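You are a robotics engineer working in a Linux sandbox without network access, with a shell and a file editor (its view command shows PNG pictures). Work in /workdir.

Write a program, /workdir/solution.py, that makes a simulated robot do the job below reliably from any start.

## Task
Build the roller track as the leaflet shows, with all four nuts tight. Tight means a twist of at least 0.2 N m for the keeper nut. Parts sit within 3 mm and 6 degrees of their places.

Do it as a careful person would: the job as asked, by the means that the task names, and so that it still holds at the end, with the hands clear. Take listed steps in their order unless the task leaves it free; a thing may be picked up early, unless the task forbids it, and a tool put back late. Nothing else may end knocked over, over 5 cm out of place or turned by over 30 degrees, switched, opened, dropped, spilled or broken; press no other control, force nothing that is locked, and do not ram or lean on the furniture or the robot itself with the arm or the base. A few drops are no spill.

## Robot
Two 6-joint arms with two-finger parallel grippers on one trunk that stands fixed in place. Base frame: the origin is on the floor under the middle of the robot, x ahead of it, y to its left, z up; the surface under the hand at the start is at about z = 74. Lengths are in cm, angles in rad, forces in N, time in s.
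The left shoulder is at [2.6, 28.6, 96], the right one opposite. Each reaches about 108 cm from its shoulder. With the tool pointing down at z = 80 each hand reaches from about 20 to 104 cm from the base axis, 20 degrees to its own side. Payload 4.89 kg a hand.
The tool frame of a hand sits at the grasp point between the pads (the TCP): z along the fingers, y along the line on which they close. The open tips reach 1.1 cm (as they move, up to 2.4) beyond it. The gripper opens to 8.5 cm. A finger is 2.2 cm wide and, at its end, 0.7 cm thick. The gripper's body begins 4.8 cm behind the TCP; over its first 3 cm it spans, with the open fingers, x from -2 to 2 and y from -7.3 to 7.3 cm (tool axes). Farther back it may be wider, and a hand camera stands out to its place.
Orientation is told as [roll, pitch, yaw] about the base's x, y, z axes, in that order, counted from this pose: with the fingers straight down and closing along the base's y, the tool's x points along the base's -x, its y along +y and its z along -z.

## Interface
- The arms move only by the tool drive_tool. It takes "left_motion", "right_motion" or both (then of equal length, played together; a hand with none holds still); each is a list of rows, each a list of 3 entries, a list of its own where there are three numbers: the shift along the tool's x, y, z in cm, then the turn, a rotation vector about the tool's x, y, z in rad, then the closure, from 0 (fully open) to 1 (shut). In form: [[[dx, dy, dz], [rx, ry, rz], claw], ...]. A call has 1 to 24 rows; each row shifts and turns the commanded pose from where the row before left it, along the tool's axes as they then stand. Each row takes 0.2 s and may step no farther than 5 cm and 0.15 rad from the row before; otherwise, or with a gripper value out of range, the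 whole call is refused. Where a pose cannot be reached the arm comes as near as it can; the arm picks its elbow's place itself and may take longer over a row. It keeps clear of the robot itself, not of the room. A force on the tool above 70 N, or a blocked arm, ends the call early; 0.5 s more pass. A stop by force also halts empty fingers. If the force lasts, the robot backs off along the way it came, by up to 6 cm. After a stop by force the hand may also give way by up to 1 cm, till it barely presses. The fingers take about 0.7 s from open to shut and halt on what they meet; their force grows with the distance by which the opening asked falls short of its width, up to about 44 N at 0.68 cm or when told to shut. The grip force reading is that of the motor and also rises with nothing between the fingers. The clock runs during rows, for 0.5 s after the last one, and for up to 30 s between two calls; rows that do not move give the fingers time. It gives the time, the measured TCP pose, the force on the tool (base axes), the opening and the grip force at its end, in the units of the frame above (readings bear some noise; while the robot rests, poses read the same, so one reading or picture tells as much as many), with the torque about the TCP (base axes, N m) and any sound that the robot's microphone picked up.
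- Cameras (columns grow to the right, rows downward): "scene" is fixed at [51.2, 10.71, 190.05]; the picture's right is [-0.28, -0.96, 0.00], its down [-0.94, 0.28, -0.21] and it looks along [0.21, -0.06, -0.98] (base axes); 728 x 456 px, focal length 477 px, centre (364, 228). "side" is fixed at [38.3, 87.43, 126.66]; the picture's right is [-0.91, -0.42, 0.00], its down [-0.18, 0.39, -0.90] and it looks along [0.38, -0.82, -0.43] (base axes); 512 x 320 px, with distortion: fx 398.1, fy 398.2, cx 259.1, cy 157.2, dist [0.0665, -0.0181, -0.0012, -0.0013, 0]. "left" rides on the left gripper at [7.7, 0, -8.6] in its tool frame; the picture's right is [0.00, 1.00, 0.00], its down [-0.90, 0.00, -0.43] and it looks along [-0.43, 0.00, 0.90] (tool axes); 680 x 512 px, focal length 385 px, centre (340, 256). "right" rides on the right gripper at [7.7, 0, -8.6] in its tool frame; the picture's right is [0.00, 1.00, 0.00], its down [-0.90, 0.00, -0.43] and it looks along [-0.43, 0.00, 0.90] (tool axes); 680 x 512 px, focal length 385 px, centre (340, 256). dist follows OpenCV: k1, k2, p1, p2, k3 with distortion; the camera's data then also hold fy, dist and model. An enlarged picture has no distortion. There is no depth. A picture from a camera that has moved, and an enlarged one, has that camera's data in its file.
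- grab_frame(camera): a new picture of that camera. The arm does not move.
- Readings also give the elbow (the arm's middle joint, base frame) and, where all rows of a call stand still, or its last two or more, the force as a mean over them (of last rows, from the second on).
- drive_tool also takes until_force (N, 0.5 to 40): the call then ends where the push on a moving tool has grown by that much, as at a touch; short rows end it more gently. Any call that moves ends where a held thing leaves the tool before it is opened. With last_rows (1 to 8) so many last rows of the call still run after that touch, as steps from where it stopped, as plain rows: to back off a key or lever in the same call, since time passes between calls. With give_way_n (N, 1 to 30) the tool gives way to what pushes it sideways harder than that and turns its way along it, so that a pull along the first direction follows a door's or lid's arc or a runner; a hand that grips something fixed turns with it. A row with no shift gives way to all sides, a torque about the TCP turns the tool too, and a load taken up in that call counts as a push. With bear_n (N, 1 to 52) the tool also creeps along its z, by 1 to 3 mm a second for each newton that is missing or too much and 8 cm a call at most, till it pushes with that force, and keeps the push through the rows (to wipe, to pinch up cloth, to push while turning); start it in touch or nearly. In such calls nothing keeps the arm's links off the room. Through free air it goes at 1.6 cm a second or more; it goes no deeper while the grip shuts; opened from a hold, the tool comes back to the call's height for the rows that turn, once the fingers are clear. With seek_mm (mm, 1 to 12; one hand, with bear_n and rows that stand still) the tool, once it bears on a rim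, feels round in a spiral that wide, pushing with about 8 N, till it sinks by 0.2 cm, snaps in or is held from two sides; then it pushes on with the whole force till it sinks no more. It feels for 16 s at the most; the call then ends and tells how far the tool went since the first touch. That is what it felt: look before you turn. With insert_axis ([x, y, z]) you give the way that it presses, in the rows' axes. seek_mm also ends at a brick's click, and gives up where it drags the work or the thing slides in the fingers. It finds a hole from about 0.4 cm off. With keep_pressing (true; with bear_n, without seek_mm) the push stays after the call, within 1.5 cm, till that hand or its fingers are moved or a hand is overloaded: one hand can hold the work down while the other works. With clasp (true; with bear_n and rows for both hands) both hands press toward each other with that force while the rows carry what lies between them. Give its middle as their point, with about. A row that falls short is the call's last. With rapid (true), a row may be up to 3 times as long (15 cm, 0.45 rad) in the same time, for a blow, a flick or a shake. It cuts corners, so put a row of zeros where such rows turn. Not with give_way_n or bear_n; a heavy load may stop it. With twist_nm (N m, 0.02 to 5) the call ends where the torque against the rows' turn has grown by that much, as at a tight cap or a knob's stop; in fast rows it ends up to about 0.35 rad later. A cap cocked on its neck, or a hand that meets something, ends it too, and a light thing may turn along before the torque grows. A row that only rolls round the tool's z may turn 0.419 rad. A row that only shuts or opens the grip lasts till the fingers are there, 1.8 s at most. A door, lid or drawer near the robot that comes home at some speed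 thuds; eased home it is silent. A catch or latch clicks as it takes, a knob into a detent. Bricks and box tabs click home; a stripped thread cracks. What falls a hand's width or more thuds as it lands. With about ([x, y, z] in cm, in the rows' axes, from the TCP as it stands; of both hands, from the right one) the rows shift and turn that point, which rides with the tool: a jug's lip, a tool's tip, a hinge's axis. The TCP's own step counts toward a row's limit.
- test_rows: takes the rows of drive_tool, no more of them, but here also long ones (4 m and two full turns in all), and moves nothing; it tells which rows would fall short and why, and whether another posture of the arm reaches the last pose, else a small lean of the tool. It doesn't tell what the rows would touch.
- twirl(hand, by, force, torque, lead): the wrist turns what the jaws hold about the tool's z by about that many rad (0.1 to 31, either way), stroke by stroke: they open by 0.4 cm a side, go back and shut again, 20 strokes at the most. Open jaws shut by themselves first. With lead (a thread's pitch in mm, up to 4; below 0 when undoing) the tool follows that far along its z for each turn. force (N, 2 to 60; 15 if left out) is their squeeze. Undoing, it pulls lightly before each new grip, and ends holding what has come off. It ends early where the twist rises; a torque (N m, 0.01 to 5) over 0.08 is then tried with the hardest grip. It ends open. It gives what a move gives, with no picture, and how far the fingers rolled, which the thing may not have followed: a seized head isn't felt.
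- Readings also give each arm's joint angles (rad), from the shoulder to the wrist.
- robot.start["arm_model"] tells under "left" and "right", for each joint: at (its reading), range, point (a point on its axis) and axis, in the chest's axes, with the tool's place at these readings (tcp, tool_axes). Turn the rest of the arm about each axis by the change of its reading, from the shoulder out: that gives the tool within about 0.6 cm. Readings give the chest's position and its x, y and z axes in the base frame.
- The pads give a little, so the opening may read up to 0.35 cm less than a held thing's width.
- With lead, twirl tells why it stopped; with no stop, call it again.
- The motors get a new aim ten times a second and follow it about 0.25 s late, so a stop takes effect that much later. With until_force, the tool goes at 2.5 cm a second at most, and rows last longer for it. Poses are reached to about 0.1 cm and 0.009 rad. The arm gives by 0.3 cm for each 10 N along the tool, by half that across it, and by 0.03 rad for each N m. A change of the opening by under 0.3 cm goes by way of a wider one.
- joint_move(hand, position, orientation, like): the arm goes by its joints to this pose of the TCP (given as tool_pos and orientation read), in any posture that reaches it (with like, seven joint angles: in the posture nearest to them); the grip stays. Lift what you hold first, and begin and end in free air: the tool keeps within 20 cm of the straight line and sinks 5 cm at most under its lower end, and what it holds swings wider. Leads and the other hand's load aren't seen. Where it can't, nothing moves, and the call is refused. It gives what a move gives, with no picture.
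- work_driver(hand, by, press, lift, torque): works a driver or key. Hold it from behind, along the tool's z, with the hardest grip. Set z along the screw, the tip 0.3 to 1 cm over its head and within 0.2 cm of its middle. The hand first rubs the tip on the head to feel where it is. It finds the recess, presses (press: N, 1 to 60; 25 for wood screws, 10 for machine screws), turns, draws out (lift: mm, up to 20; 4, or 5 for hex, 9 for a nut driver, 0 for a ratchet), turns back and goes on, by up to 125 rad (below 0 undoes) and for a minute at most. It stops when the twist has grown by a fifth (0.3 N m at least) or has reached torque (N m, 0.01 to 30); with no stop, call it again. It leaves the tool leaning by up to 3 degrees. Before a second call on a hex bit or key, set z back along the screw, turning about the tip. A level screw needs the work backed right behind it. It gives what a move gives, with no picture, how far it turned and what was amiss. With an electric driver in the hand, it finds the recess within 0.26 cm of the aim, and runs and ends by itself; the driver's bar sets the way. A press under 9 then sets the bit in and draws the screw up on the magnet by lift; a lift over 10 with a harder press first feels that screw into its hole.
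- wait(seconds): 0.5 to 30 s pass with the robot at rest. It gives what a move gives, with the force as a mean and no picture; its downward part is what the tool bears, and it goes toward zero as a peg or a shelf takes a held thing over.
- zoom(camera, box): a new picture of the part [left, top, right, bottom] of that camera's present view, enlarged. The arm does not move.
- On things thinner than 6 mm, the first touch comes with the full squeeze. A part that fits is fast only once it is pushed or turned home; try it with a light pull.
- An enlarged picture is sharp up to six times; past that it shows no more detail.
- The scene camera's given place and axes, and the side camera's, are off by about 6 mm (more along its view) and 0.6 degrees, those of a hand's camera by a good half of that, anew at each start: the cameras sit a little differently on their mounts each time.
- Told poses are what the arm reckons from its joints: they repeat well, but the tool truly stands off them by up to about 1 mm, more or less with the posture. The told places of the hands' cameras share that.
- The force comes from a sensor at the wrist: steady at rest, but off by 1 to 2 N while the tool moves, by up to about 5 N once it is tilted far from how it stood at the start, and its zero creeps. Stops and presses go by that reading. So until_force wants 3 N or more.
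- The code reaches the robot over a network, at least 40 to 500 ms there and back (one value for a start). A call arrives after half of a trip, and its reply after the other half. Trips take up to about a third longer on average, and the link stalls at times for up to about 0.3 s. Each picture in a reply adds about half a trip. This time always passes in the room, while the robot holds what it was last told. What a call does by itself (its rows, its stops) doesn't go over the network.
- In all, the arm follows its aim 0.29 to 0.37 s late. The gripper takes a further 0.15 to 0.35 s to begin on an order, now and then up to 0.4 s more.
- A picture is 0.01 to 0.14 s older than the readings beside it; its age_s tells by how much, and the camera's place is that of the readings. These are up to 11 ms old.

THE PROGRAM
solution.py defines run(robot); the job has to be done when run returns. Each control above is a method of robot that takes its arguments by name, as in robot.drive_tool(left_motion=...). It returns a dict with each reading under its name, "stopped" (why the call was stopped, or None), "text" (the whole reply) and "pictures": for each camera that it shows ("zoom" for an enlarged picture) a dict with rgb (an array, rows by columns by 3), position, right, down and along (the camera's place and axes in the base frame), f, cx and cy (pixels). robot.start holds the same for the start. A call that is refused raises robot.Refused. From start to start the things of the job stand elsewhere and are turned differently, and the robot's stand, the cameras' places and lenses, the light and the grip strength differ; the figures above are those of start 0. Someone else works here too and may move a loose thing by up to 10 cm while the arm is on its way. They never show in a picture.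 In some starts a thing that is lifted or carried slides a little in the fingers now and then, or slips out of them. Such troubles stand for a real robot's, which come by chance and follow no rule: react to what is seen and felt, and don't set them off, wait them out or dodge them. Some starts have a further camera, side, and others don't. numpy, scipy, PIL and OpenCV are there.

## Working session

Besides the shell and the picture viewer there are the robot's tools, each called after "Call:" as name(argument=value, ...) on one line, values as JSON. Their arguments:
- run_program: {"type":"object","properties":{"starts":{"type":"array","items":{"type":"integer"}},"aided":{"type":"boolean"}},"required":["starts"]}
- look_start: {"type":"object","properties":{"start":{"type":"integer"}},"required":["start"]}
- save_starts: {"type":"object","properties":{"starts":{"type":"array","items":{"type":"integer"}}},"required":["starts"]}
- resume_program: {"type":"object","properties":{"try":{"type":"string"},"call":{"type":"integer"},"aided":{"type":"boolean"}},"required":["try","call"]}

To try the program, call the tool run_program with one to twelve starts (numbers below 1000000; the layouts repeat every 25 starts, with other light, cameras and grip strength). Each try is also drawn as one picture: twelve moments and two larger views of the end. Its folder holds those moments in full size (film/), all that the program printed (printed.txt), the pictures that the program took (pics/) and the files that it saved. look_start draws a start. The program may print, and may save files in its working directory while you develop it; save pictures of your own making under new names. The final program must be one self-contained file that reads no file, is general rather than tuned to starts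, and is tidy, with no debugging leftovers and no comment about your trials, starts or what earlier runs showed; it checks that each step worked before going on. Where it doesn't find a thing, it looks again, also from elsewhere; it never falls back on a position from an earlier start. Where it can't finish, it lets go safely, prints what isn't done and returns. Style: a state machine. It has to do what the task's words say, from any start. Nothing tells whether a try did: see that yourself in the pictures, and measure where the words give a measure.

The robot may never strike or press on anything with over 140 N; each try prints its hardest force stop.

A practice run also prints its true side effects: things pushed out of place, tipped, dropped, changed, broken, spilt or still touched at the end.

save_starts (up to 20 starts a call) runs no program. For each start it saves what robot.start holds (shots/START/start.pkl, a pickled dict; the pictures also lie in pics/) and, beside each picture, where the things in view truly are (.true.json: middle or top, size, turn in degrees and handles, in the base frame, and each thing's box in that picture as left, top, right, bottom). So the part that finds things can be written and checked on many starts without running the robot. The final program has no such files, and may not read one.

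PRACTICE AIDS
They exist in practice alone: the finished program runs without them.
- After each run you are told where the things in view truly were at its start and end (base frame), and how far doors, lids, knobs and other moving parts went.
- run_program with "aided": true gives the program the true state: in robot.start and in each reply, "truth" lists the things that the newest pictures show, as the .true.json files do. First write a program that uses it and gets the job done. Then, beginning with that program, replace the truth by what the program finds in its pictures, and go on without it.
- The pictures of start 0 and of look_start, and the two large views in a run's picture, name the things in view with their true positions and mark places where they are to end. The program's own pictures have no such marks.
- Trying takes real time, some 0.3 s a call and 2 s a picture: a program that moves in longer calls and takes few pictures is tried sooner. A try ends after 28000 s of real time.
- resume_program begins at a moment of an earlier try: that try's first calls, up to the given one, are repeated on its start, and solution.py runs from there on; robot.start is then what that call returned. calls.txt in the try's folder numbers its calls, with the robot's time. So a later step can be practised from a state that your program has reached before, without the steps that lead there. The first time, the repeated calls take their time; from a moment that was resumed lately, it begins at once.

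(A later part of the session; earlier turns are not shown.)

```bash
cd /workdir; grep -E "twirl" runs/007_start1/trace.txt | cut -c1-520; sed -n '/^\[309\] approach/,/^\[327\]/p' runs/007_start1/trace.txt | cut -c1-260; ls runs/007_start1/pics | head -8;  ls runs/007_start1/pics | wc -l; grep -A22 "570 nut" runs/007_start1/trace.txt | head -24 | cut -c1-200 | tail -18
```

```text
  #263 twirl l rows 0 claw  {'hand': 'left', 'by': 25, 'torque': 0.4, 'lead': 1.25} t=637.5 pos [91.33, 7.09, 82.89] F [0.0, 1.0, 0.2] M [-0.13, 0.0, 0.0] op 3.73  {'fingers rolled': 17.802, 'strokes': 7}
  #264 twirl l rows 0 claw  {'hand': 'left', 'by': 25, 'torque': 0.4, 'lead': 1.25} t=701.6 pos [91.4, 7.11, 82.66] F [-0.3, 1.0, 0.1] M [-0.13, -0.05, 0.01] op 3.73  {'fingers rolled': 11.833, 'strokes': 6}
  #265 twirl l rows 0 claw  {'hand': 'left', 'by': 25, 'torque': 0.4, 'lead': 1.25} t=751.7 pos [91.28, 7.13, 82.55] F [0.5, 1.0, -0.3] M [-0.14, 0.07, 0.01] op 3.73 the twist at the wrist rose to the torque asked for {'fingers rolled': 7.976, 'strokes': 5}
  #285 twirl r rows 0 claw  {'hand': 'right', 'by': 25, 'torque': 0.4, 'lead': 1.25} t=857.5 pos [78.62, 7.01, 83.02] F [0.6, -0.9, -1.1] M [0.13, 0.1, 0.04] op 3.92  {'fingers rolled': 19.548, 'strokes': 7}
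  #286 twirl r rows 0 claw  {'hand': 'right', 'by': 25, 'torque': 0.4, 'lead': 1.25} t=922.1 pos [78.64, 7.04, 82.71] F [0.6, -0.7, -1.0] M [0.11, 0.09, 0.03] op 3.73  {'fingers rolled': 15.708, 'strokes': 6}
  #287 twirl r rows 0 claw  {'hand': 'right', 'by': 25, 'torque': 0.4, 'lead': 1.25} t=949.2 pos [78.61, 7.02, 82.69] F [0.3, -0.5, -1.3] M [0.09, 0.04, 0.02] op 3.65 the twist at the wrist rose to the torque asked for {'fingers rolled': 2.426, 'strokes': 3}
  #303 twirl r rows 0 claw  {'hand': 'right', 'by': 25, 'torque': 0.4, 'lead': 1.25} t=1047.6 pos [91.43, -16.97, 83.18] F [0.2, -0.8, -0.2] M [0.11, 0.02, 0.03] op 3.73  {'fingers rolled': 17.453, 'strokes': 7}
  #304 twirl r rows 0 claw  {'hand': 'right', 'by': 25, 'torque': 0.4, 'lead': 1.25} t=1113.0 pos [91.34, -17.0, 82.87] F [0.4, -0.6, -0.7] M [0.09, 0.06, 0.03] op 3.59  {'fingers rolled': 15.708, 'strokes': 6}
  #305 twirl r rows 0 claw  {'hand': 'right', 'by': 25, 'torque': 0.4, 'lead': 1.25} t=1151.0 pos [91.4, -17.03, 82.74] F [0.4, -0.6, -1.5] M [0.09, 0.06, 0.04] op 3.73 the twist at the wrist rose to the torque asked for {'fingers rolled': 5.044, 'strokes': 4}
  #323 twirl r rows 0 claw  {'hand': 'right', 'by': 25, 'torque': 0.4, 'lead': 1.25} t=1202.6 pos [76.8, -16.97, 84.56] F [1.1, -1.3, -1.6] M [0.17, 0.05, 0.11] op 0.0 the grip shut on nothing {'fingers rolled': 1.658, 'strokes': 2}
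[309] approach keeper nut [105.3, -30.1, 74.7] -> 0 right cost 4.9 w 2.6 room 3 tilt 23/23 hold [-0.86, 0.0, 2.07]
  #310 drive_tool r rows 8 claw 0.47 {} t=1159.5 pos [104.41, -30.09, 86.24] F [0.5, -1.1, -1.8] M [0.14, -0.06, 0.11] op 4.51  {"right joints allow a turn about the tool's z of": [2.967, -2.967]}
  #311 grab_frame {'camera': 'right'}
    recognise keeper nut True [105.26, -30.1, 74.72] moved [0.017, 0.0] merit 0.93
[311] grip
  #312 drive_tool r rows 5 claw 0.47 {'until_force': 5.0} t=1164.8 pos [104.41, -30.09, 76.83] F [0.5, -1.1, -0.8] M [0.15, -0.01, 0.12] op 4.51  {"right joints allow a turn about the tool's z of": [2.967, -2.967]}
    home_in [-0.008, -0.01, -0.047] -> [-0.008, -0.01, -0.047] [-0.0, 0.0022, -0.0016]
  #313 drive_tool r rows 1 claw 1.0 {} t=1166.6 pos [104.4, -30.09, 76.81] F [0.9, -1.2, -1.2] M [0.16, 0.03, 0.12] op 2.51  {"right joints allow a turn about the tool's z of": [2.967, -2.967]}
[313] carry
  #314 drive_tool r rows 14 claw 1.0 {} t=1170.4 pos [77.74, -17.01, 86.7] F [0.6, -1.6, -2.0] M [0.23, -0.04, 0.13] op 2.51  {"right joints allow a turn about the tool's z of": [2.793, -3.142]}
[314] line_up
  #315 grab_frame {'camera': 'right'}
    held keeper nut 0.83 shift [-0.017, 0.002, -0.024] turn [-0.001, -0.001, 0.005]
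  #316 drive_tool r rows 3 claw 1.0 {'until_force': 5.0} t=1173.3 pos [77.75, -16.99, 84.25] F [0.7, -1.2, -1.8] M [0.16, -0.02, 0.13] op 2.51  {"right joints allow a turn about the tool's z of": [2.793, -3.142]}
  #317 grab_frame {'camera': 'right'}
    held keeper nut 0.86 shift [0.002, 0.001, -0.008] turn [-0.001, -0.002, 0.005]
  #318 drive_tool r rows 1 claw 1.0 {'until_force': 5.0} t=1175.4 pos [77.65, -16.98, 84.13] F [0.9, -0.6, -1.5] M [0.1, 0.03, 0.1] op 2.51  {"right joints allow a turn about the tool's z of": [2.793, -3.142]}
  #319 drive_tool r rows 1 claw 1.0 {'until_force': 5.0} t=1176.6 pos [77.79, -16.93, 84.22] F [-0.1, -0.7, -1.6] M [0.1, -0.1, 0.09] op 2.51  {"right joints allow a turn about the tool's z of": [2.793, -3.142]}
  #320 drive_tool r rows 1 claw 1.0 {'until_force': 5.0} t=1177.8 pos [77.76, -17.03, 84.22] F [0.2, -0.3, -1.2] M [0.05, -0.05, 0.07] op 2.51  {"right joints allow a turn about the tool's z of": [2.793, -3.142]}
  #321 drive_tool r rows 1 claw 1.0 {'until_force': 5.0} t=1179.0 pos [77.66, -16.98, 84.19] F [0.7, -0.7, -1.8] M [0.1, -0.02, 0.09] op 2.51  {"right joints allow a turn about the tool's z of": [2.793, -3.142]}
    home_in [-0.022, 0.022, -0.053] -> [0.068, 0.012, 0.007] [-0.0035, 0.0071, -0.0005]
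[321] screw
  #322 drive_tool r rows 6 claw 1.0 {'until_force': 5.0} t=1180.7 pos [77.71, -16.97, 83.59] F [0.9, -0.7, -1.2] M [0.09, -0.01, 0.07] op 2.4 stopped in row 5 (right hand): the force on the tool changed by as much as was asked; the commanded pose now lies on t
* 1181 nut touches at 0.74
  #323 twirl r rows 0 claw  {'hand': 'right', 'by': 25, 'torque': 0.4, 'lead': 1.25} t=1202.6 pos [76.8, -16.97, 84.56] F [1.1, -1.3, -1.6] M [0.17, 0.05, 0.11] op 0.0 the grip shut on nothing {'fingers rolled': 1.658, 'strokes': 2}
* 1203 left 1.71 clock: 1202.6
left_tool_pos: [34.98, 66.25, 109.98]
left_orientation: [-0.002, 0.004, 0.703]
left_ft_force: [-0.5, 0.5, -0.3]
left_mean force: [-0.51, 0.72, -0.51]
left_torque: [-0.07, -0.07, 0.02]
left_opening: 4.32
left_grasp_force: 0.1
left_joint angles: [-1.059, -0.328, 0.0, 1.951, 1.618, 1.571, -0.356]
left_elbow: [-0.1, 29.68, 136.19]
right_tool_pos: [76.8, -16.97, 84.56]
right_orientation: 
[323] confirm
  #324 drive_tool r rows 1 claw 0.62 {} t=1204.4 pos [76.8, -16.97, 84.56] F [1.0, -1.1, -1.5] M [0.15, 0.01, 0.1] op 3.21  {"right joints allow a turn about the tool's z of": [1.571, -4.363]}
  #325 drive_tool r rows 3 claw 0.62 {} t=1206.0 pos [75.99, -17.32, 86.89] F [0.5, -1.0, -1.5] M [0.13, -0.06, 0.09] op 3.21  {"right joints allow a turn about the tool's z of": [1.571, -4.363]}
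  #326 drive_tool r rows 2 claw 0.62 {} t=1207.4 pos [75.97, -17.27, 86.92] F [0.8, -1.6, -1.5] M [0.22, -0.01, 0.12] op 3.21  {"right joints allow a turn about the tool's z of": [1.571, -4.363]}
  #327 grab_frame {'camera': 'right'}
* 1207 keeper nut 0: 0.18 0.034 0.50
[327] choose
000_left.json
000_left.png
000_right.json
000_right.png
000_scene.json
000_scene.png
000_side.json
000_side.png
200
left_ft_force: [0.0, 1.0, 0.2]
left_mean force: [-0.51, 1.39, -0.38]
left_torque: [-0.13, 0.0, 0.0]
left_opening: 3.73
left_grasp_force: 0.0
left_joint angles: [0.227, 1.203, 0.0, 0.508, 1.819, 1.51, -2.656]
left_elbow: [44.5, 32.41, 111.29]
right_tool_pos: [43.36, -48.52, 110.14]
right_orientation: [-0.006, 
  #264 twirl l rows 0 claw  {'hand': 'left', 'by': 25, 'torque': 0.4, 'lead': 1.25} t=701.6 pos [91.4, 7.11, 82.66] F [-0.3, 1.0, 0.1] M [-0.13, -0.05, 0.01] op 3.73  {'fingers rolled': 11.833, 'strok
* 702 left -0.12 clock: 701.6
left_tool_pos: [91.4, 7.11, 82.66]
left_orientation: [0.1, -0.011, -2.178]
left_ft_force: [-0.3, 1.0, 0.1]
left_mean force: [-0.74, 0.92, -0.74]
left_torque: [-0.13, -0.05, 0.01]
left_opening: 3.73
left_grasp_force: 0.0
```

```bash
cd /workdir; sed -n '/^\[34\] approach/,/^\[91\]/p' runs/007_start1/trace.txt | cut -c1-230
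```

```text
[34] approach bearing block [65.1, -29.3, 75.1] -> 5 left cost 3.4 w 2.6 room 3 tilt 8/8 hold [0.33, 0.0, 2.52]
  #35 drive_tool l rows 11 claw 0.47 {} t=105.5 pos [65.18, -28.98, 84.98] F [-0.3, 0.3, 1.0] M [-0.02, -0.02, 0.01] op 4.51  {"left joints allow a turn about the tool's z of": [1.745, -4.189]}
  #36 grab_frame {'camera': 'left'}
    recognise bearing block True [65.1, -29.31, 75.06] moved [0.035, 0.016] merit 0.67
[36] grip
  #37 drive_tool l rows 6 claw 0.47 {'until_force': 5.0} t=110.9 pos [65.25, -28.98, 77.57] F [-0.1, 0.1, 0.3] M [-0.01, -0.02, 0.01] op 4.51  {"left joints allow a turn about the tool's z of": [1.745, -4.189]}
    home_in [-0.013, -0.024, 0.007] -> [-0.013, -0.024, 0.007] [0.0019, -0.0008, 0.0012]
  #38 drive_tool l rows 1 claw 1.0 {} t=112.7 pos [65.22, -28.99, 77.59] F [-0.9, 0.1, 1.1] M [0.01, -0.09, 0.02] op 2.59  {"left joints allow a turn about the tool's z of": [1.745, -4.189]}
[38] carry
  #39 drive_tool l rows 23 claw 1.0 {} t=118.3 pos [90.99, 2.56, 87.43] F [-0.8, 0.3, -0.4] M [-0.05, -0.1, 0.0] op 2.59  {"left joints allow a turn about the tool's z of": [3.316, -2.618]}
[39] line_up
  #40 grab_frame {'camera': 'left'}
    held bearing block 0.55 shift [0.08, -0.004, 0.006] turn [0.003, -0.0, 0.007]
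  #41 drive_tool l rows 6 claw 1.0 {'until_force': 5.0} t=122.5 pos [91.13, 2.54, 81.76] F [0.0, 0.2, -0.2] M [-0.02, 0.01, 0.01] op 2.59  {"left joints allow a turn about the tool's z of": [3.316, -2.618]}
  #42 grab_frame {'camera': 'left'}
    held bearing block 0.62 shift [0.013, 0.0, -0.012] turn [-0.001, -0.0, -0.001]
  #43 drive_tool l rows 1 claw 1.0 {'until_force': 5.0} t=124.4 pos [91.15, 2.52, 81.65] F [-0.4, -0.5, -0.4] M [0.06, -0.06, 0.03] op 2.59  {"left joints allow a turn about the tool's z of": [3.316, -2.618]}
  #44 drive_tool l rows 1 claw 1.0 {'until_force': 5.0} t=125.6 pos [91.18, 2.64, 81.75] F [-0.1, 0.5, -0.5] M [-0.08, -0.01, 0.01] op 2.59  {"left joints allow a turn about the tool's z of": [3.316, -2.618]}
  #45 drive_tool l rows 1 claw 1.0 {'until_force': 5.0} t=126.8 pos [91.17, 2.5, 81.71] F [0.2, 0.3, -0.4] M [-0.05, 0.05, 0.0] op 2.59  {"left joints allow a turn about the tool's z of": [3.316, -2.618]}
  #46 drive_tool l rows 1 claw 1.0 {'until_force': 5.0} t=127.9 pos [91.17, 2.5, 81.68] F [-0.8, -0.4, -1.3] M [0.06, -0.11, 0.01] op 2.59  {"left joints allow a turn about the tool's z of": [3.316, -2.618]}
    home_in [0.032, 0.001, -0.074] -> [-0.008, 0.041, 0.006] [-0.0051, -0.0005, -0.002]
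[46] insert
  #47 drive_tool l rows 4 claw 1.0 {'until_force': 5.0} t=130.0 pos [91.16, 2.51, 80.41] F [-0.4, -0.1, 0.2] M [-0.02, -0.03, 0.01] op 2.59 stopped in row 4 (left hand): the force on the tool changed by as much as was asked; the c
[47] confirm
  #48 drive_tool l rows 1 claw 0.62 {} t=131.5 pos [91.16, 2.51, 80.41] F [-0.4, 0.1, 0.2] M [-0.02, -0.05, 0.02] op 3.21  {"left joints allow a turn about the tool's z of": [3.316, -2.618]}
  #49 drive_tool l rows 3 claw 0.62 {} t=133.1 pos [91.15, 2.52, 82.89] F [-0.3, -0.1, -0.4] M [0.02, -0.04, -0.01] op 3.21  {"left joints allow a turn about the tool's z of": [3.316, -2.618]}
  #50 drive_tool l rows 5 claw 0.62 {} t=135.1 pos [91.15, 2.53, 86.26] F [-0.1, 0.4, -0.4] M [-0.05, -0.02, -0.01] op 3.21  {"left joints allow a turn about the tool's z of": [3.316, -2.618]}
  #51 grab_frame {'camera': 'left'}
* 135 bearing block 5: 0.20 0.022 0.65
[51] choose
[51] approach bearing block [84.1, -39.8, 75.0] -> 4 right cost 2.4 w 2.6 room 3 tilt 7/8 hold [-0.33, -0.0, 2.52]
  #52 drive_tool l rows 23 claw 0.62 {} t=142.1 pos [35.39, 66.69, 109.75] F [-0.5, -0.2, -0.2] M [0.03, -0.06, 0.0] op 3.21  {"left joints allow a turn about the tool's z of": [2.618, -3.316]}
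  #53 drive_tool r rows 13 claw 0.47 {} t=145.8 pos [83.92, -40.04, 84.94] F [0.2, 0.3, -0.3] M [-0.02, 0.01, 0.01] op 4.51  {"right joints allow a turn about the tool's z of": [3.84, -2.094]}
  #54 grab_frame {'camera': 'right'}
    recognise bearing block True [84.12, -39.76, 75.07] moved [0.033, 0.003] merit 0.87
[54] grip
  #55 drive_tool r rows 6 claw 0.47 {'until_force': 5.0} t=150.3 pos [83.92, -40.11, 77.58] F [0.6, -0.6, -0.3] M [0.11, 0.08, 0.04] op 4.51  {"right joints allow a turn about the tool's z of": [3.84, -2.094]}
  #56 drive_tool r rows 1 claw 0.47 {'until_force': 5.0} t=151.6 pos [83.87, -40.0, 77.58] F [0.3, -0.3, -0.2] M [0.07, 0.04, 0.02] op 4.51  {"right joints allow a turn about the tool's z of": [3.84, -2.094]}
    home_in [-0.046, 0.129, 0.003] -> [0.004, 0.019, 0.003] [0.0014, 0.0013, -0.005]
  #57 drive_tool r rows 1 claw 1.0 {} t=153.1 pos [83.87, -40.0, 77.6] F [0.4, -0.6, -0.1] M [0.08, 0.02, 0.04] op 2.59  {"right joints allow a turn about the tool's z of": [3.84, -2.094]}
[57] carry
  #58 drive_tool r rows 15 claw 1.0 {} t=157.1 pos [91.09, -5.02, 87.36] F [0.5, -1.0, -1.8] M [0.15, 0.04, 0.02] op 2.59  {"right joints allow a turn about the tool's z of": [2.793, -3.316]}
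[58] line_up
  #59 grab_frame {'camera': 'right'}
    held bearing block 0.59 shift [-0.047, -0.001, 0.02] turn [-0.001, -0.001, 0.011]
  #60 drive_tool r rows 6 claw 1.0 {'until_force': 5.0} t=161.2 pos [91.08, -5.0, 81.74] F [0.6, -0.8, -1.3] M [0.12, 0.07, 0.03] op 2.59  {"right joints allow a turn about the tool's z of": [2.793, -3.316]}
  #61 grab_frame {'camera': 'right'}
    held bearing block 0.61 shift [0.026, 0.005, -0.012] turn [-0.002, 0.001, -0.009]
  #62 drive_tool r rows 1 claw 1.0 {'until_force': 5.0} t=163.3 pos [91.04, -5.0, 81.8] F [0.8, -0.5, -1.2] M [0.09, 0.1, 0.03] op 2.59  {"right joints allow a turn about the tool's z of": [2.793, -3.316]}
  #63 drive_tool r rows 1 claw 1.0 {'until_force': 5.0} t=164.5 pos [91.09, -4.93, 81.78] F [0.3, -0.9, -1.3] M [0.13, 0.04, 0.04] op 2.59  {"right joints allow a turn about the tool's z of": [2.793, -3.316]}
  #64 drive_tool r rows 1 claw 1.0 {'until_force': 5.0} t=165.7 pos [91.01, -5.0, 81.74] F [0.3, -0.9, -1.7] M [0.14, 0.04, 0.04] op 2.59  {"right joints allow a turn about the tool's z of": [2.793, -3.316]}
  #65 drive_tool r rows 1 claw 1.0 {'until_force': 5.0} t=166.9 pos [91.04, -4.93, 81.74] F [0.3, -0.3, -1.3] M [0.04, 0.01, 0.02] op 2.59  {"right joints allow a turn about the tool's z of": [2.793, -3.316]}
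    home_in [-0.024, 0.038, 0.03] -> [0.016, -0.032, 0.03] [0.0031, 0.0036, -0.0016]
[65] insert
  #66 drive_tool r rows 4 claw 1.0 {'until_force': 5.0} t=168.8 pos [91.03, -4.95, 80.41] F [0.4, -0.1, 0.4] M [0.03, 0.03, 0.02] op 2.59 stopped in row 4 (right hand): the force on the tool changed by as much as was asked; the co
[66] confirm
  #67 drive_tool r rows 1 claw 0.62 {} t=170.4 pos [91.03, -4.95, 80.41] F [0.3, 0.0, -0.4] M [0.01, 0.01, 0.03] op 3.21  {"right joints allow a turn about the tool's z of": [2.793, -3.316]}
  #68 drive_tool r rows 3 claw 0.62 {} t=172.0 pos [91.03, -4.92, 82.91] F [0.2, -1.0, -1.3] M [0.15, 0.0, 0.02] op 3.21  {"right joints allow a turn about the tool's z of": [2.793, -3.316]}
  #69 drive_tool r rows 5 claw 0.62 {} t=174.0 pos [91.05, -4.87, 86.23] F [0.1, -1.1, -0.6] M [0.17, -0.01, 0.02] op 3.21  {"right joints allow a turn about the tool's z of": [2.793, -3.316]}
  #70 grab_frame {'camera': 'right'}
* 174 bearing block 4: 0.24 0.032 0.64
[70] choose
[70] approach bearing block [80.1, -32.2, 75.1] -> 3 right cost 1.9 w 2.6 room 3 tilt 0/0 hold [0.0, -0.0, 2.39]
  #71 drive_tool r rows 8 claw 0.47 {} t=177.7 pos [80.04, -32.19, 85.89] F [0.5, -0.5, 0.0] M [0.08, 0.07, 0.01] op 4.51  {"right joints allow a turn about the tool's z of": [2.618, -3.316]}
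  #72 grab_frame {'camera': 'right'}
    recognise bearing block True [80.05, -32.19, 75.07] moved [0.03, 0.018] merit 0.83
[72] grip
  #73 drive_tool r rows 6 claw 0.47 {'until_force': 5.0} t=182.7 pos [80.05, -32.14, 77.4] F [0.2, -0.4, 0.0] M [0.08, 0.03, 0.02] op 4.51  {"right joints allow a turn about the tool's z of": [2.618, -3.316]}
    home_in [-0.003, -0.054, 0.053] -> [-0.003, -0.054, 0.053] [-0.0035, -0.0006, 0.001]
  #74 drive_tool r rows 1 claw 1.0 {} t=184.9 pos [80.05, -32.14, 77.4] F [0.3, -0.6, -0.2] M [0.12, 0.02, 0.02] op 2.59  {"right joints allow a turn about the tool's z of": [2.618, -3.316]}
[74] carry
  #75 drive_tool r rows 12 claw 1.0 {} t=188.3 pos [91.4, -12.43, 87.17] F [0.5, -0.4, -0.9] M [0.05, 0.05, 0.01] op 2.59  {"right joints allow a turn about the tool's z of": [2.793, -3.142]}
[75] line_up
  #76 grab_frame {'camera': 'right'}
    held bearing block 0.55 shift [-0.482, -0.076, 0.645] turn [0.018, 0.201, 0.025]
  #77 drive_tool r rows 6 claw 1.0 {'until_force': 5.0} t=192.2 pos [90.35, -12.46, 82.04] F [0.3, -0.5, -1.3] M [0.1, 0.02, 0.03] op 2.59  {"right joints allow a turn about the tool's z of": [2.793, -3.142]}
  #78 grab_frame {'camera': 'right'}
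    held bearing block 0.6 shift [0.026, -0.008, -0.023] turn [0.008, 0.002, 0.003]
  #79 drive_tool r rows 1 claw 1.0 {'until_force': 5.0} t=194.4 pos [90.35, -12.49, 82.07] F [0.5, -0.6, -1.5] M [0.11, 0.04, 0.04] op 2.59  {"right joints allow a turn about the tool's z of": [2.793, -3.142]}
    home_in [0.01, -0.052, 0.011] -> [0.01, -0.022, -0.019] [-0.0001, -0.0016, -0.0048]
[79] insert
  #80 drive_tool r rows 4 claw 1.0 {'until_force': 5.0} t=196.1 pos [90.35, -12.49, 81.3] F [1.0, 0.0, 0.8] M [0.01, 0.09, 0.03] op 2.59 stopped in row 4 (right hand): the force on the tool changed by as much as was asked; the com
* 196 seek at 0.60
  #81 drive_tool r rows 2 claw 1.0 {'bear_n': 10, 'seek_mm': 4, 'insert_axis': [0.2, -0.03, 0.98]} t=208.7 pos [90.75, -12.49, 80.55] F [1.4, -0.5, 0.5] M [0.02, 0.04, 0.25] op 2.59 stopped in row 2 (right hand): it sank and bears
[81] confirm
  #82 drive_tool r rows 1 claw 0.62 {} t=210.6 pos [90.74, -12.48, 80.55] F [0.6, -0.4, -0.9] M [0.08, 0.04, 0.04] op 3.21  {"right joints allow a turn about the tool's z of": [2.793, -3.142]}
  #83 drive_tool r rows 3 claw 0.62 {} t=212.2 pos [90.75, -12.47, 83.02] F [0.3, -0.5, -0.9] M [0.1, -0.01, 0.01] op 3.21  {"right joints allow a turn about the tool's z of": [2.793, -3.142]}
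  #84 drive_tool r rows 5 claw 0.62 {} t=214.2 pos [90.73, -12.47, 86.29] F [0.4, -0.7, -0.7] M [0.1, 0.01, 0.03] op 3.21  {"right joints allow a turn about the tool's z of": [2.793, -3.142]}
  #85 grab_frame {'camera': 'right'}
* 214 bearing block 3: 0.38 0.025 0.63
* 214 bearing block: not in its place
  #86 drive_tool r rows 3 claw 0.62 {} t=216.3 pos [90.73, -12.52, 88.8] F [0.5, -0.2, -1.3] M [0.04, 0.01, 0.0] op 3.21  {"right joints allow a turn about the tool's z of": [2.793, -3.142]}
  #87 drive_tool r rows 2 claw 0.62 {} t=217.7 pos [90.73, -12.52, 88.79] F [0.3, -0.7, -1.3] M [0.11, -0.02, 0.03] op 3.21  {"right joints allow a turn about the tool's z of": [2.793, -3.142]}
[87] search
  #88 drive_tool r rows 8 claw 0.0 {} t=220.3 pos [89.25, -10.35, 93.85] F [0.1, -0.3, -0.6] M [0.05, 0.01, 0.01] op 8.48  {"right joints allow a turn about the tool's z of": [1.92, -4.014]}
  #89 grab_frame {'camera': 'right'}
  #90 drive_tool r rows 19 claw 0.0 {} t=225.6 pos [90.47, -15.25, 93.88] F [0.3, -0.4, -0.5] M [0.07, 0.05, 0.01] op 8.48  {"right joints allow a turn about the tool's z of": [4.189, -1.92]}
  #91 grab_frame {'camera': 'right'}
    recognise keeper bar True [69.63, -3.69, 74.45] moved [0.06, 0.001] merit 0.93
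    recognise track roller True [98.84, 8.25, 75.87] moved [0.226, 0.002] merit 0.8
    recognise bearing block True [100.63, -17.02, 75.06] moved [0.018, 0.006] merit 0.92
    recognise keeper nut True [72.28, -21.69, 74.71] moved [0.029, 0.0] merit 0.95
    recognise keeper nut True [105.26, -30.09, 74.7] moved [0.048, 0.0] merit 0.91
[91] choose
```

```bash
cd /workdir && ls && wc -l src/*.py dev/*.py && cat src/a_geom.py src/b_models.py
```

```text
build.sh
dev
pics
runs
shots
solution.py
src
start0
   188 src/a_geom.py
   184 src/b_models.py
   204 src/c_sight.py
   114 src/d_find.py
   132 src/e_arm.py
   157 src/f_world.py
   178 src/g_spot.py
   155 src/h_plan.py
   303 src/i_job.py
   100 dev/ba.py
    24 dev/ba2.py
    35 dev/ba3.py
    44 dev/ba4.py
    47 dev/base.py
    18 dev/chk.py
    74 dev/core.py
    23 dev/d1.py
    24 dev/d2.py
    25 dev/d3.py
    24 dev/d4.py
    45 dev/d5.py
    66 dev/dims.py
    20 dev/e1.py
    33 dev/e2.py
    34 dev/e3.py
    47 dev/e4.py
    77 dev/lib.py
    16 dev/montage.py
     7 dev/p1.py
    19 dev/p2.py
     7 dev/pk.py
    22 dev/pv.py
     8 dev/s1.py
    14 dev/s10.py
    27 dev/s2.py
    29 dev/s3.py
    13 dev/s4.py
    11 dev/s5.py
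    15 dev/s6.py
    16 dev/s7.py
    17 dev/s8.py
     7 dev/s9.py
    90 dev/trace.py
    37 dev/tri.py
  2730 total
import collections
import copy
import functools
import itertools
import math

import cv2
import numpy as np
from scipy.spatial.transform import Rotation

cv2.setNumThreads(1)

# ----------------------------------------------------------------------------------------------
# Geometry. A pose is a 4 x 4 matrix; lengths are in cm.
# ----------------------------------------------------------------------------------------------

X, Y, Z = np.eye(3)


def pose(position=(0, 0, 0), rotation=None):
    T = np.eye(4)
    T[:3, 3] = position
    if rotation is not None:
        T[:3, :3] = rotation
    return T


def rot(vector):
    return cv2.Rodrigues(np.array(vector, float))[0]


def rotvec(R):
    return Rotation.from_matrix(R[:3, :3]).as_rotvec()


def swing(a, b):
    """The least rotation that takes the direction a to b."""
    axis = np.cross(a, b)
    return rot((unit(axis) if norm(axis) > 1e-9 else Y) * math.atan2(norm(axis), a @ b))


def turn(vector):
    return pose(rotation=rot(vector))


def inv(T):
    return np.linalg.inv(T)


def apply(T, points):
    """Points moved by a pose, or by each of an array of poses."""
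    shift = T[:3, 3] if T.ndim == 2 else T[:, None, :3, 3]
    return np.asarray(points, float) @ np.swapaxes(T[..., :3, :3], -1, -2) + shift


def shifted(T, vector):
    T = T.copy()
    T[..., :3, 3] += vector
    return T


def norm(v):
    return np.linalg.norm(v, axis=-1)


def unit(v):
    return v / np.maximum(norm(v), 1e-9)[..., None]


def angle_between(A, B):
    """The angle of the turn from one pose to another."""
    return math.acos(np.clip((np.sum(A[:3, :3] * B[:3, :3]) - 1) / 2, -1, 1))


def box(x, y, z):
    """A box between the given (low, high) limits."""
    limits = np.array([x, y, z], float)
    return limits.mean(1), abs(limits[:, 1] - limits[:, 0]) / 2, (False, False, False)


def rod(x, y, z, radius):
    """A cylinder; the coordinate that is given as (low, high) limits is its axis."""
    is_round = tuple(np.isscalar(v) for v in (x, y, z))
    centre, half, _ = box(*[(v - radius, v + radius) if np.isscalar(v) else v for v in (x, y, z)])
    return centre, half, is_round


def circle(centre, half, axis, side, step):
    """Points, tangents and outward directions of one rim of a cylinder."""
    u, v = np.eye(3)[(axis + 1) % 3], np.eye(3)[(axis + 2) % 3]
    radius = half @ u
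    a = np.linspace(0, 2 * np.pi, max(12, int(2 * np.pi * radius / step)), endpoint=False)[:, None]
    out = np.cos(a) * u + np.sin(a) * v
    along = side * np.eye(3)[axis]
    return centre + radius * out + half * along, np.cross(along, out), out, np.tile(along, (len(a), 1))


def segment(a, b, step):
    """Points and tangents along a straight edge, without its very ends."""
    a, b = np.array(a, float), np.array(b, float)
    n = max(2, int(norm(b - a) / step))
    s = (np.arange(n)[:, None] + 1) / (n + 1)
    return a + s * (b - a), np.tile(unit(b - a), (n, 1))


class Shape:
    """A union of boxes and cylinders, with bores; it knows the edges that it shows to an eye."""

    def __init__(self, solids, step=0.2, bores=(), lines=None):
        self.centre, self.half, self.round = (np.array(v) for v in zip(*solids))
        self.is_round = self.round.any(1)
        self.radius = (self.half * self.round).max(1)
        self.step = step
        self.low, self.high = (self.centre - self.half).min(0), (self.centre + self.half).max(0)
        self.reach = norm(np.maximum(-self.low, self.high))
        self.hulls = []
        edges = []
        for centre, half, is_round in solids:
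            rims = self._rims(centre, half, is_round)
            self.hulls.append(np.vstack([rim[0] for rim in rims]) if any(is_round) else
                              centre + half * np.array(list(itertools.product((-1, 1), repeat=3))))
            edges += [self._creases(*rim) for rim in rims]
        if lines is not None:
            edges = [segment(a, b, step) for a, b in lines]
        for bore in bores:
            edges += [rim[:2] for rim in self._rims(*bore)]
        self.points, self.tangents = (np.vstack(v) for v in zip(*edges))
        self.corners = np.vstack(self.hulls)

    def _rims(self, centre, half, is_round):
        if any(is_round):
            return [circle(centre, half, is_round.index(False), side, self.step) for side in (-1, 1)]
        rims = []
        for axis, s, t in itertools.product(range(3), (-1, 1), (-1, 1)):
            e, u, v = np.eye(3)[axis], s * np.eye(3)[(axis + 1) % 3], t * np.eye(3)[(axis + 2) % 3]
            points, tangents = segment(centre + half * (u + v - e), centre + half * (u + v + e), self.step)
            rims.append((points, tangents, np.tile(u, (len(points), 1)), np.tile(v, (len(points), 1))))
        return rims

    def _creases(self, points, tangents, u, v):
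        """Keeps the parts of an edge that are neither buried nor flush with a neighbouring solid."""
        filled = sum((self.distance(points + 0.02 * (s * u + t * v)) < 0).astype(int)
                     for s in (-1, 1) for t in (-1, 1))
        return points[filled % 2 == 1], tangents[filled % 2 == 1]

    def distance(self, points, which=slice(None)):
        """Signed distance of points from the surface."""
        d = points[:, None] - self.centre[which]
        rounded = self.round[which]
        radial = np.sqrt(((d * rounded) ** 2).sum(2)) - self.radius[which]
        q = np.where(rounded, -1e3, abs(d) - self.half[which])
        radial = np.where(self.is_round[which], radial, -1e3)
        outside = np.sqrt((np.maximum(q, 0) ** 2).sum(2) + np.maximum(radial, 0) ** 2)
        return (outside + np.minimum(np.maximum(q.max(2), radial), 0)).min(1)

    def hides(self, eye, points, shrink=0.015):
        """Which of the points lie behind (or in) the shape, seen from the eye."""
        ray = (points - eye)[:, None]
        ray = np.where(abs(ray) < 1e-9, 1e-9, ray)
        start = eye - self.centre
        half = self.half - shrink
        a, b = (-half - start) / ray, (half - start) / ray
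        enter, leave = np.minimum(a, b).max(2), np.maximum(a, b).min(2)
        k = self.is_round
        if k.any():
            flat, offset = ray * self.round[k], start[k] * self.round[k]
            qa, qb = (flat ** 2).sum(2), (flat * offset).sum(2)
            disc = qb ** 2 - qa * ((offset ** 2).sum(1) - (self.radius[k] - shrink) ** 2)
            root = np.sqrt(np.maximum(disc, 0))
            enter[:, k] = np.maximum(enter[:, k], (-qb - root) / qa)
            leave[:, k] = np.where(disc > 0, np.minimum(leave[:, k], (-qb + root) / qa), -1)
        return ((enter < leave) & (enter < 1) & (leave > 0)).any(1)

    def edges(self, eye):
        """Points and tangents of the creases and of the cylinders' outlines, hidden ones included."""
        parts = [(self.points, self.tangents)]
        for k in np.flatnonzero(self.is_round):
            axis = 1.0 - self.round[k]
            towards = (eye - self.centre[k]) * self.round[k]
            ratio = self.radius[k] / max(norm(towards), 1e-6)
            if ratio < 0.9:
                towards = unit(towards)
                across = np.cross(axis, towards) * math.sqrt(1 - ratio ** 2)
                for side in (-1, 1):
                    middle = self.centre[k] + self.radius[k] * (ratio * towards + side * across)
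                    half = self.half[k] * axis
                    parts.append(segment(middle - half, middle + half, max(self.step, norm(half) / 12)))
        return (np.vstack(v) for v in zip(*parts))


# ----------------------------------------------------------------------------------------------
# Models. The plate's frame lies on the table, with x along the rollers and y towards the guide pins.
# ----------------------------------------------------------------------------------------------

TABLE_HEIGHT = 74.0
SIDES = (-1, 1)


def walls(x, y, half_x, half_y, thick, z):
    """Four walls round a rectangular hole."""
    return [solid for s in SIDES for solid in (
        box((x + s * half_x, x + s * (half_x + thick)), (y - half_y - thick, y + half_y + thick), z),
        box((x - half_x, x + half_x), (y + s * half_y, y + s * (half_y + thick)), z))]


def plate_solids():
    yield box((-8, 8), (-18.95, 18.95), (0.15, 1))
    yield from walls(0, -16.2, 2.05, 0.85, 0.49, (1, 2.95))
    for s in SIDES:
        yield box((s * 5.16, s * 7.64), (-13.48, 13.48), (1, 2.78))
        yield rod(s * 3.4, 16.5, (1, 4), 0.9)
        yield rod(s * 3.4, 16.5, (4, 8.08), 0.49)
        for y in (-7.5, 0, 7.5):
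            yield from walls(s * 6.4, y, 0.85, 1.35, 0.39, (2.78, 3.75))
        for t in SIDES:
            yield rod(s * 6.4, t * 12, (2.78, 5), 0.9)
            yield rod(s * 6.4, t * 12, (5, 6.82), 0.4)
            yield rod(s * 6.7, t * 17.58, (1, 1.14), 0.71)


def wood_solids():
    """The rollers' rack and the stop's holder."""
    yield from walls(8.35, -27.92, 2.08, 0.88, 0.8, (0, 2))
    for s in SIDES:
        x = (1.5 + s * 2.92, 1.5 + s * 4.1)
        yield box(x, (23.24, 42.64), (0, 0.75))
        yield box((-1.42, 4.42), (32.94 + s * 6.9, 32.94 + s * 8.25), (0, 0.3))
        for y in (-9.3, -5.8, -1.75, 1.75, 5.8, 9.3):
            yield box(x, (32.56 + y, 33.32 + y), (0.75, 1.3))


PLATE = Shape(list(plate_solids()))
WOOD = Shape(list(wood_solids()), 0.3)

# The leaflet's stand, from the middle of its lower edge: a sheet that leans back.
LEAFLET = Shape([box((0.57 * z, 19), (-21, 21), (z - 1, z)) for z in range(1, 27)], 0.7, lines=[
    ((0, -21, 0.2), (0, 21, 0.2)), ((15, -21, 26.3), (15, 21, 26.3)),
    *[((0, s * 21, 0.2), (15, s * 21, 26.3)) for s in SIDES]])

# The table's top, and the room's walls and door frame, which hem it in: (low, high) in x and y.
TABLE_TOP = np.array([(-25.5, -66.5), (44, 66.5)])
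ROOM = np.array([[(44.5, -200), (200, 200)], [(-200, -200), (200, -69.5)], [(-200, -200), (-49, -58)]])


class Kind:
    """A kind of part. Its frame has the plate's axes when it is in place.

    half: half its size; axis: the axis that it is round about; flips: axes of half turns that leave
    it alike; ups: what may point up when it lies loose; seats: its places; entry: how far it slides home;
    pinches: axes that the fingers may close along; depths: how far their tips may reach past its middle;
    offsets: where along its length they may take it."""

    def __init__(self, name, shape, half, axis, flips, ups, seats, entry, pinches, depths, offsets=(0,)):
        self.name, self.shape, self.half, self.axis = name, shape, np.array(half), axis
        self.flips = [np.eye(4)] + [turn(np.pi * flip) for flip in flips]
        self.rests = [pose(abs(up) @ self.half * Z, swing(up, Z)) for up in ups]
        self.seats = [pose(seat) for seat in seats]
        self.entry, self.pinches, self.depths, self.offsets = entry, pinches, depths, offsets
        self.is_long = max(half) > 5
        lattice = np.array(list(itertools.product(*[np.linspace(-h, h, 1 + math.ceil(h / 0.16)) for h in half])))
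        depth = shape.distance(lattice)
        self.skin = np.random.default_rng(0).permutation(lattice[(depth < 0.08) & (depth > -0.25)])[:1500]

    def is_upright_round(self, T):
        return self.axis is not None and abs(T[2, self.axis]) > 0.7

    def yaws(self, rest):
        """Turns about the vertical that make the part look different."""
        if self.is_upright_round(rest):
            return np.zeros(1)
        span = np.pi if self.apart(rest, turn(np.pi * Z) @ rest)[1] < 0.01 else 2 * np.pi
        step = np.clip(0.5 / (abs(rest[:2, :3]) @ self.half).max(), 0.05, 0.27)
        return np.linspace(0, span, round(span / step), endpoint=False)

    def likenesses(self, T):
        """Poses that look the same as T; a round part that lies keeps its y axis about level."""
        if self.axis is None:
            return T @ np.array(self.flips)
        axis, spins = np.eye(3)[self.axis], np.arange(0, 360, 15)
        if not self.is_upright_round(T):
            T = T @ turn(math.atan2(-T[2, 1], T[2, :3] @ np.cross(axis, Y)) * axis)
            spins = np.r_[-30:31:6, 150:211:6]
        return T @ np.array([turn(a * axis) @ flip for a in np.radians(spins) for flip in self.flips])

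    def nearest(self, goal, T):
        """The likeness of the goal that is turned least from T."""
        goals = [goal @ flip for flip in self.flips]
        if self.axis is not None:
            goals = [pose(G[:3, 3], swing(T[:3, self.axis], G[:3, self.axis]) @ T[:3, :3]) for G in goals]
        return min(goals, key=lambda G: angle_between(G, T))

    def apart(self, A, B):
        """Distance and angle between two poses, likeness allowed for."""
        return norm(A[:3, 3] - B[:3, 3]), angle_between(self.nearest(A, B), B)


BLOCK = Kind("bearing block",
             Shape([box((-0.785, 0.785), (-1.275, 1.275), (-1.1, -0.03)),
                    *[box((-0.785, 0.785), (s * 0.7, s * 1.275), (-0.03, 1.08)) for s in SIDES]], 0.1),
             half=(0.8, 1.3, 1.1), axis=None, flips=[Z], ups=[Z, X, Y, -Z],
             seats=[(s * 6.4, y, 3.9) for s in SIDES for y in (-7.5, 0, 7.5)], entry=1.0,
             pinches=[X, Y], depths=np.arange(-0.75, 0.9, 0.15))
ROLLER = Kind("track roller",
              Shape([rod((-4.92, 4.92), 0, 0, 1.9), *[rod((s * 4.9, s * 7.17), 0, 0, 0.5) for s in SIDES]], 0.12),
              half=(7.2, 1.9, 1.9), axis=0, flips=[Z], ups=[Z],
              seats=[(0, y, 4.38) for y in (-7.5, 0, 7.5)], entry=1.15,
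              pinches=[Y], depths=(0.25, 0.5, 0.8, 1.2), offsets=range(-4, 5))
BAR = Kind("keeper bar", Shape([box((-1.09, 1.09), (-13.49, 13.49), (-0.5, 0.47))], 0.15,
                               [rod(0, s * 12, (-0.5, 0.47), 0.47) for s in SIDES]),
           half=(1.1, 13.5, 0.5), axis=None, flips=[X, Y, Z], ups=[Z],
           seats=[(s * 6.4, 0, 5.5) for s in SIDES], entry=2.0,
           pinches=[X], depths=np.arange(-0.1, 0.4, 0.12), offsets=(-3.75, 0, 3.75))
NUT = Kind("keeper nut", Shape([rod(0, 0, (-0.33, 0.76), 1.25), rod(0, 0, (-0.75, -0.33), 0.8)], 0.08,
                               [rod(0, 0, (-0.75, 0.76), 0.43)]),
           half=(1.3, 1.3, 0.75), axis=2, flips=[], ups=[Z, X],
           seats=[(s * 6.4, t * 12, 6.75) for s in SIDES for t in SIDES], entry=1.0,
           pinches=[Y], depths=np.arange(-0.3, 0.5, 0.15))
GUIDE = Kind("guide roller", Shape([rod(0, 0, (-1.95, 1.95), 1.4)], 0.1, [rod(0, 0, (-1.95, 1.95), 0.53)]),
             half=(1.4, 1.4, 2.0), axis=2, flips=[X], ups=[Z, X],
             seats=[(s * 3.4, 16.5, 6.0) for s in SIDES], entry=4.2,
             pinches=[Y], depths=(-0.9, -0.5, -0.1, 0.3, 0.7))
STOP = Kind("length stop", Shape([box((-1.95, 1.95), (-0.775, 0.775), (-3.68, 3.7))], 0.15),
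            half=(2.0, 0.8, 3.75), axis=None, flips=[X, Y, Z], ups=[Z, Y, X],
            seats=[(0, -16.2, 4.75)], entry=2.0,
            pinches=[X, Y], depths=(-2.2, -1.5, -0.8, -0.3, 0, 0.3, 0.6), offsets=(-2, 0, 2))
KINDS = (BLOCK, ROLLER, BAR, NUT, GUIDE, STOP)  # in the leaflet's order

# The hand, in the tool's frame.
FULL_OPENING = 8.5
DOWN = np.diag([-1.0, 1.0, -1.0])
MOUNT = pose((7.69, 0, -8.6), rot(-0.444 * Y) @ rot(np.pi / 2 * Z))

# The edges of the open fingers that the hand's camera sees best.
FINGER_EDGES = Shape([box((-0.1, 0.1), (-0.1, 0.1), (20, 20.1))], 0.1, lines=[
    (np.multiply(a, (1, s, 1)), np.multiply(b, (1, s, 1))) for s in SIDES for a, b in (
        ((1.1, 4.4, 0.6), (1.1, 4.4, -2.5)), ((1.1, 4.915, 0.6), (1.1, 4.915, -2.5)),
        ((1.1, 4.35, 0.79), (1.1, 4.9, 0.79)), ((1.1, 4.35, -2.605), (1.1, 4.9, -2.605)),
        ((0.6, 4.27, 1.165), (-0.7, 4.27, 1.165)), ((-1.11, 4.27, 0.5), (-1.11, 4.27, -2.3)))])


def finger_tip(opening):
    """How far the finger tips reach beyond the TCP."""
    return math.sqrt(5.7 ** 2 - (opening / 2 - 0.53) ** 2) - 3.26


def hand_solids(opening, sweep=0.0):
    """The fingers, which may sweep outward by so much, and the body."""
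    w, tip = opening / 2, finger_tip(opening)
    for s in SIDES:
        yield box((-1.1, 1.1), (s * w, s * (w + sweep + 0.7)), (tip - 3.8, tip))
        yield box((-0.85, 0.85), (s * (w + sweep + 0.7), s * (w + sweep + 1.45)), (tip - 3.8, tip - 0.75))
        yield box((-1.4, 1.4), (s * w, s * (w + sweep + 3.3)), (tip - 6, tip - 3.8))
    yield box((-2, 2), (-7.3, 7.3), (-10.3, -4.9))
    yield box((-3.8, 3.8), (-3.8, 3.8), (-20, -10.3))
    yield box((-5.5, -3.1), (-1.6, 1.6), (-12.5, -8.6))


@functools.lru_cache(None)
def hand_shape(opening):
    return Shape(list(hand_solids(opening)), 5)


@functools.lru_cache(None)
def hand_points(opening, sweep=0.0):
    """Points on the undersides and flanks of the hand and of its camera."""
    points = []
    for centre, half, _ in [*hand_solids(opening, sweep), box((6.3, 10), (-1.4, 1.4), (-12, -8.5))]:
        spacing = 0.5 if half[1] < 0.7 else 1.3 if centre[2] > -12 else 2.6
        x, y = (np.linspace(-1, 1, 1 + math.ceil(2 * h / spacing)) for h in half[:2])
        points += [centre + half * (u, v, 1) for u in x for v in y]
        points += [centre + half * (u, v, z) for u in SIDES for v in SIDES for z in (-1, 0, 0.5)]
    return np.array(points)
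```

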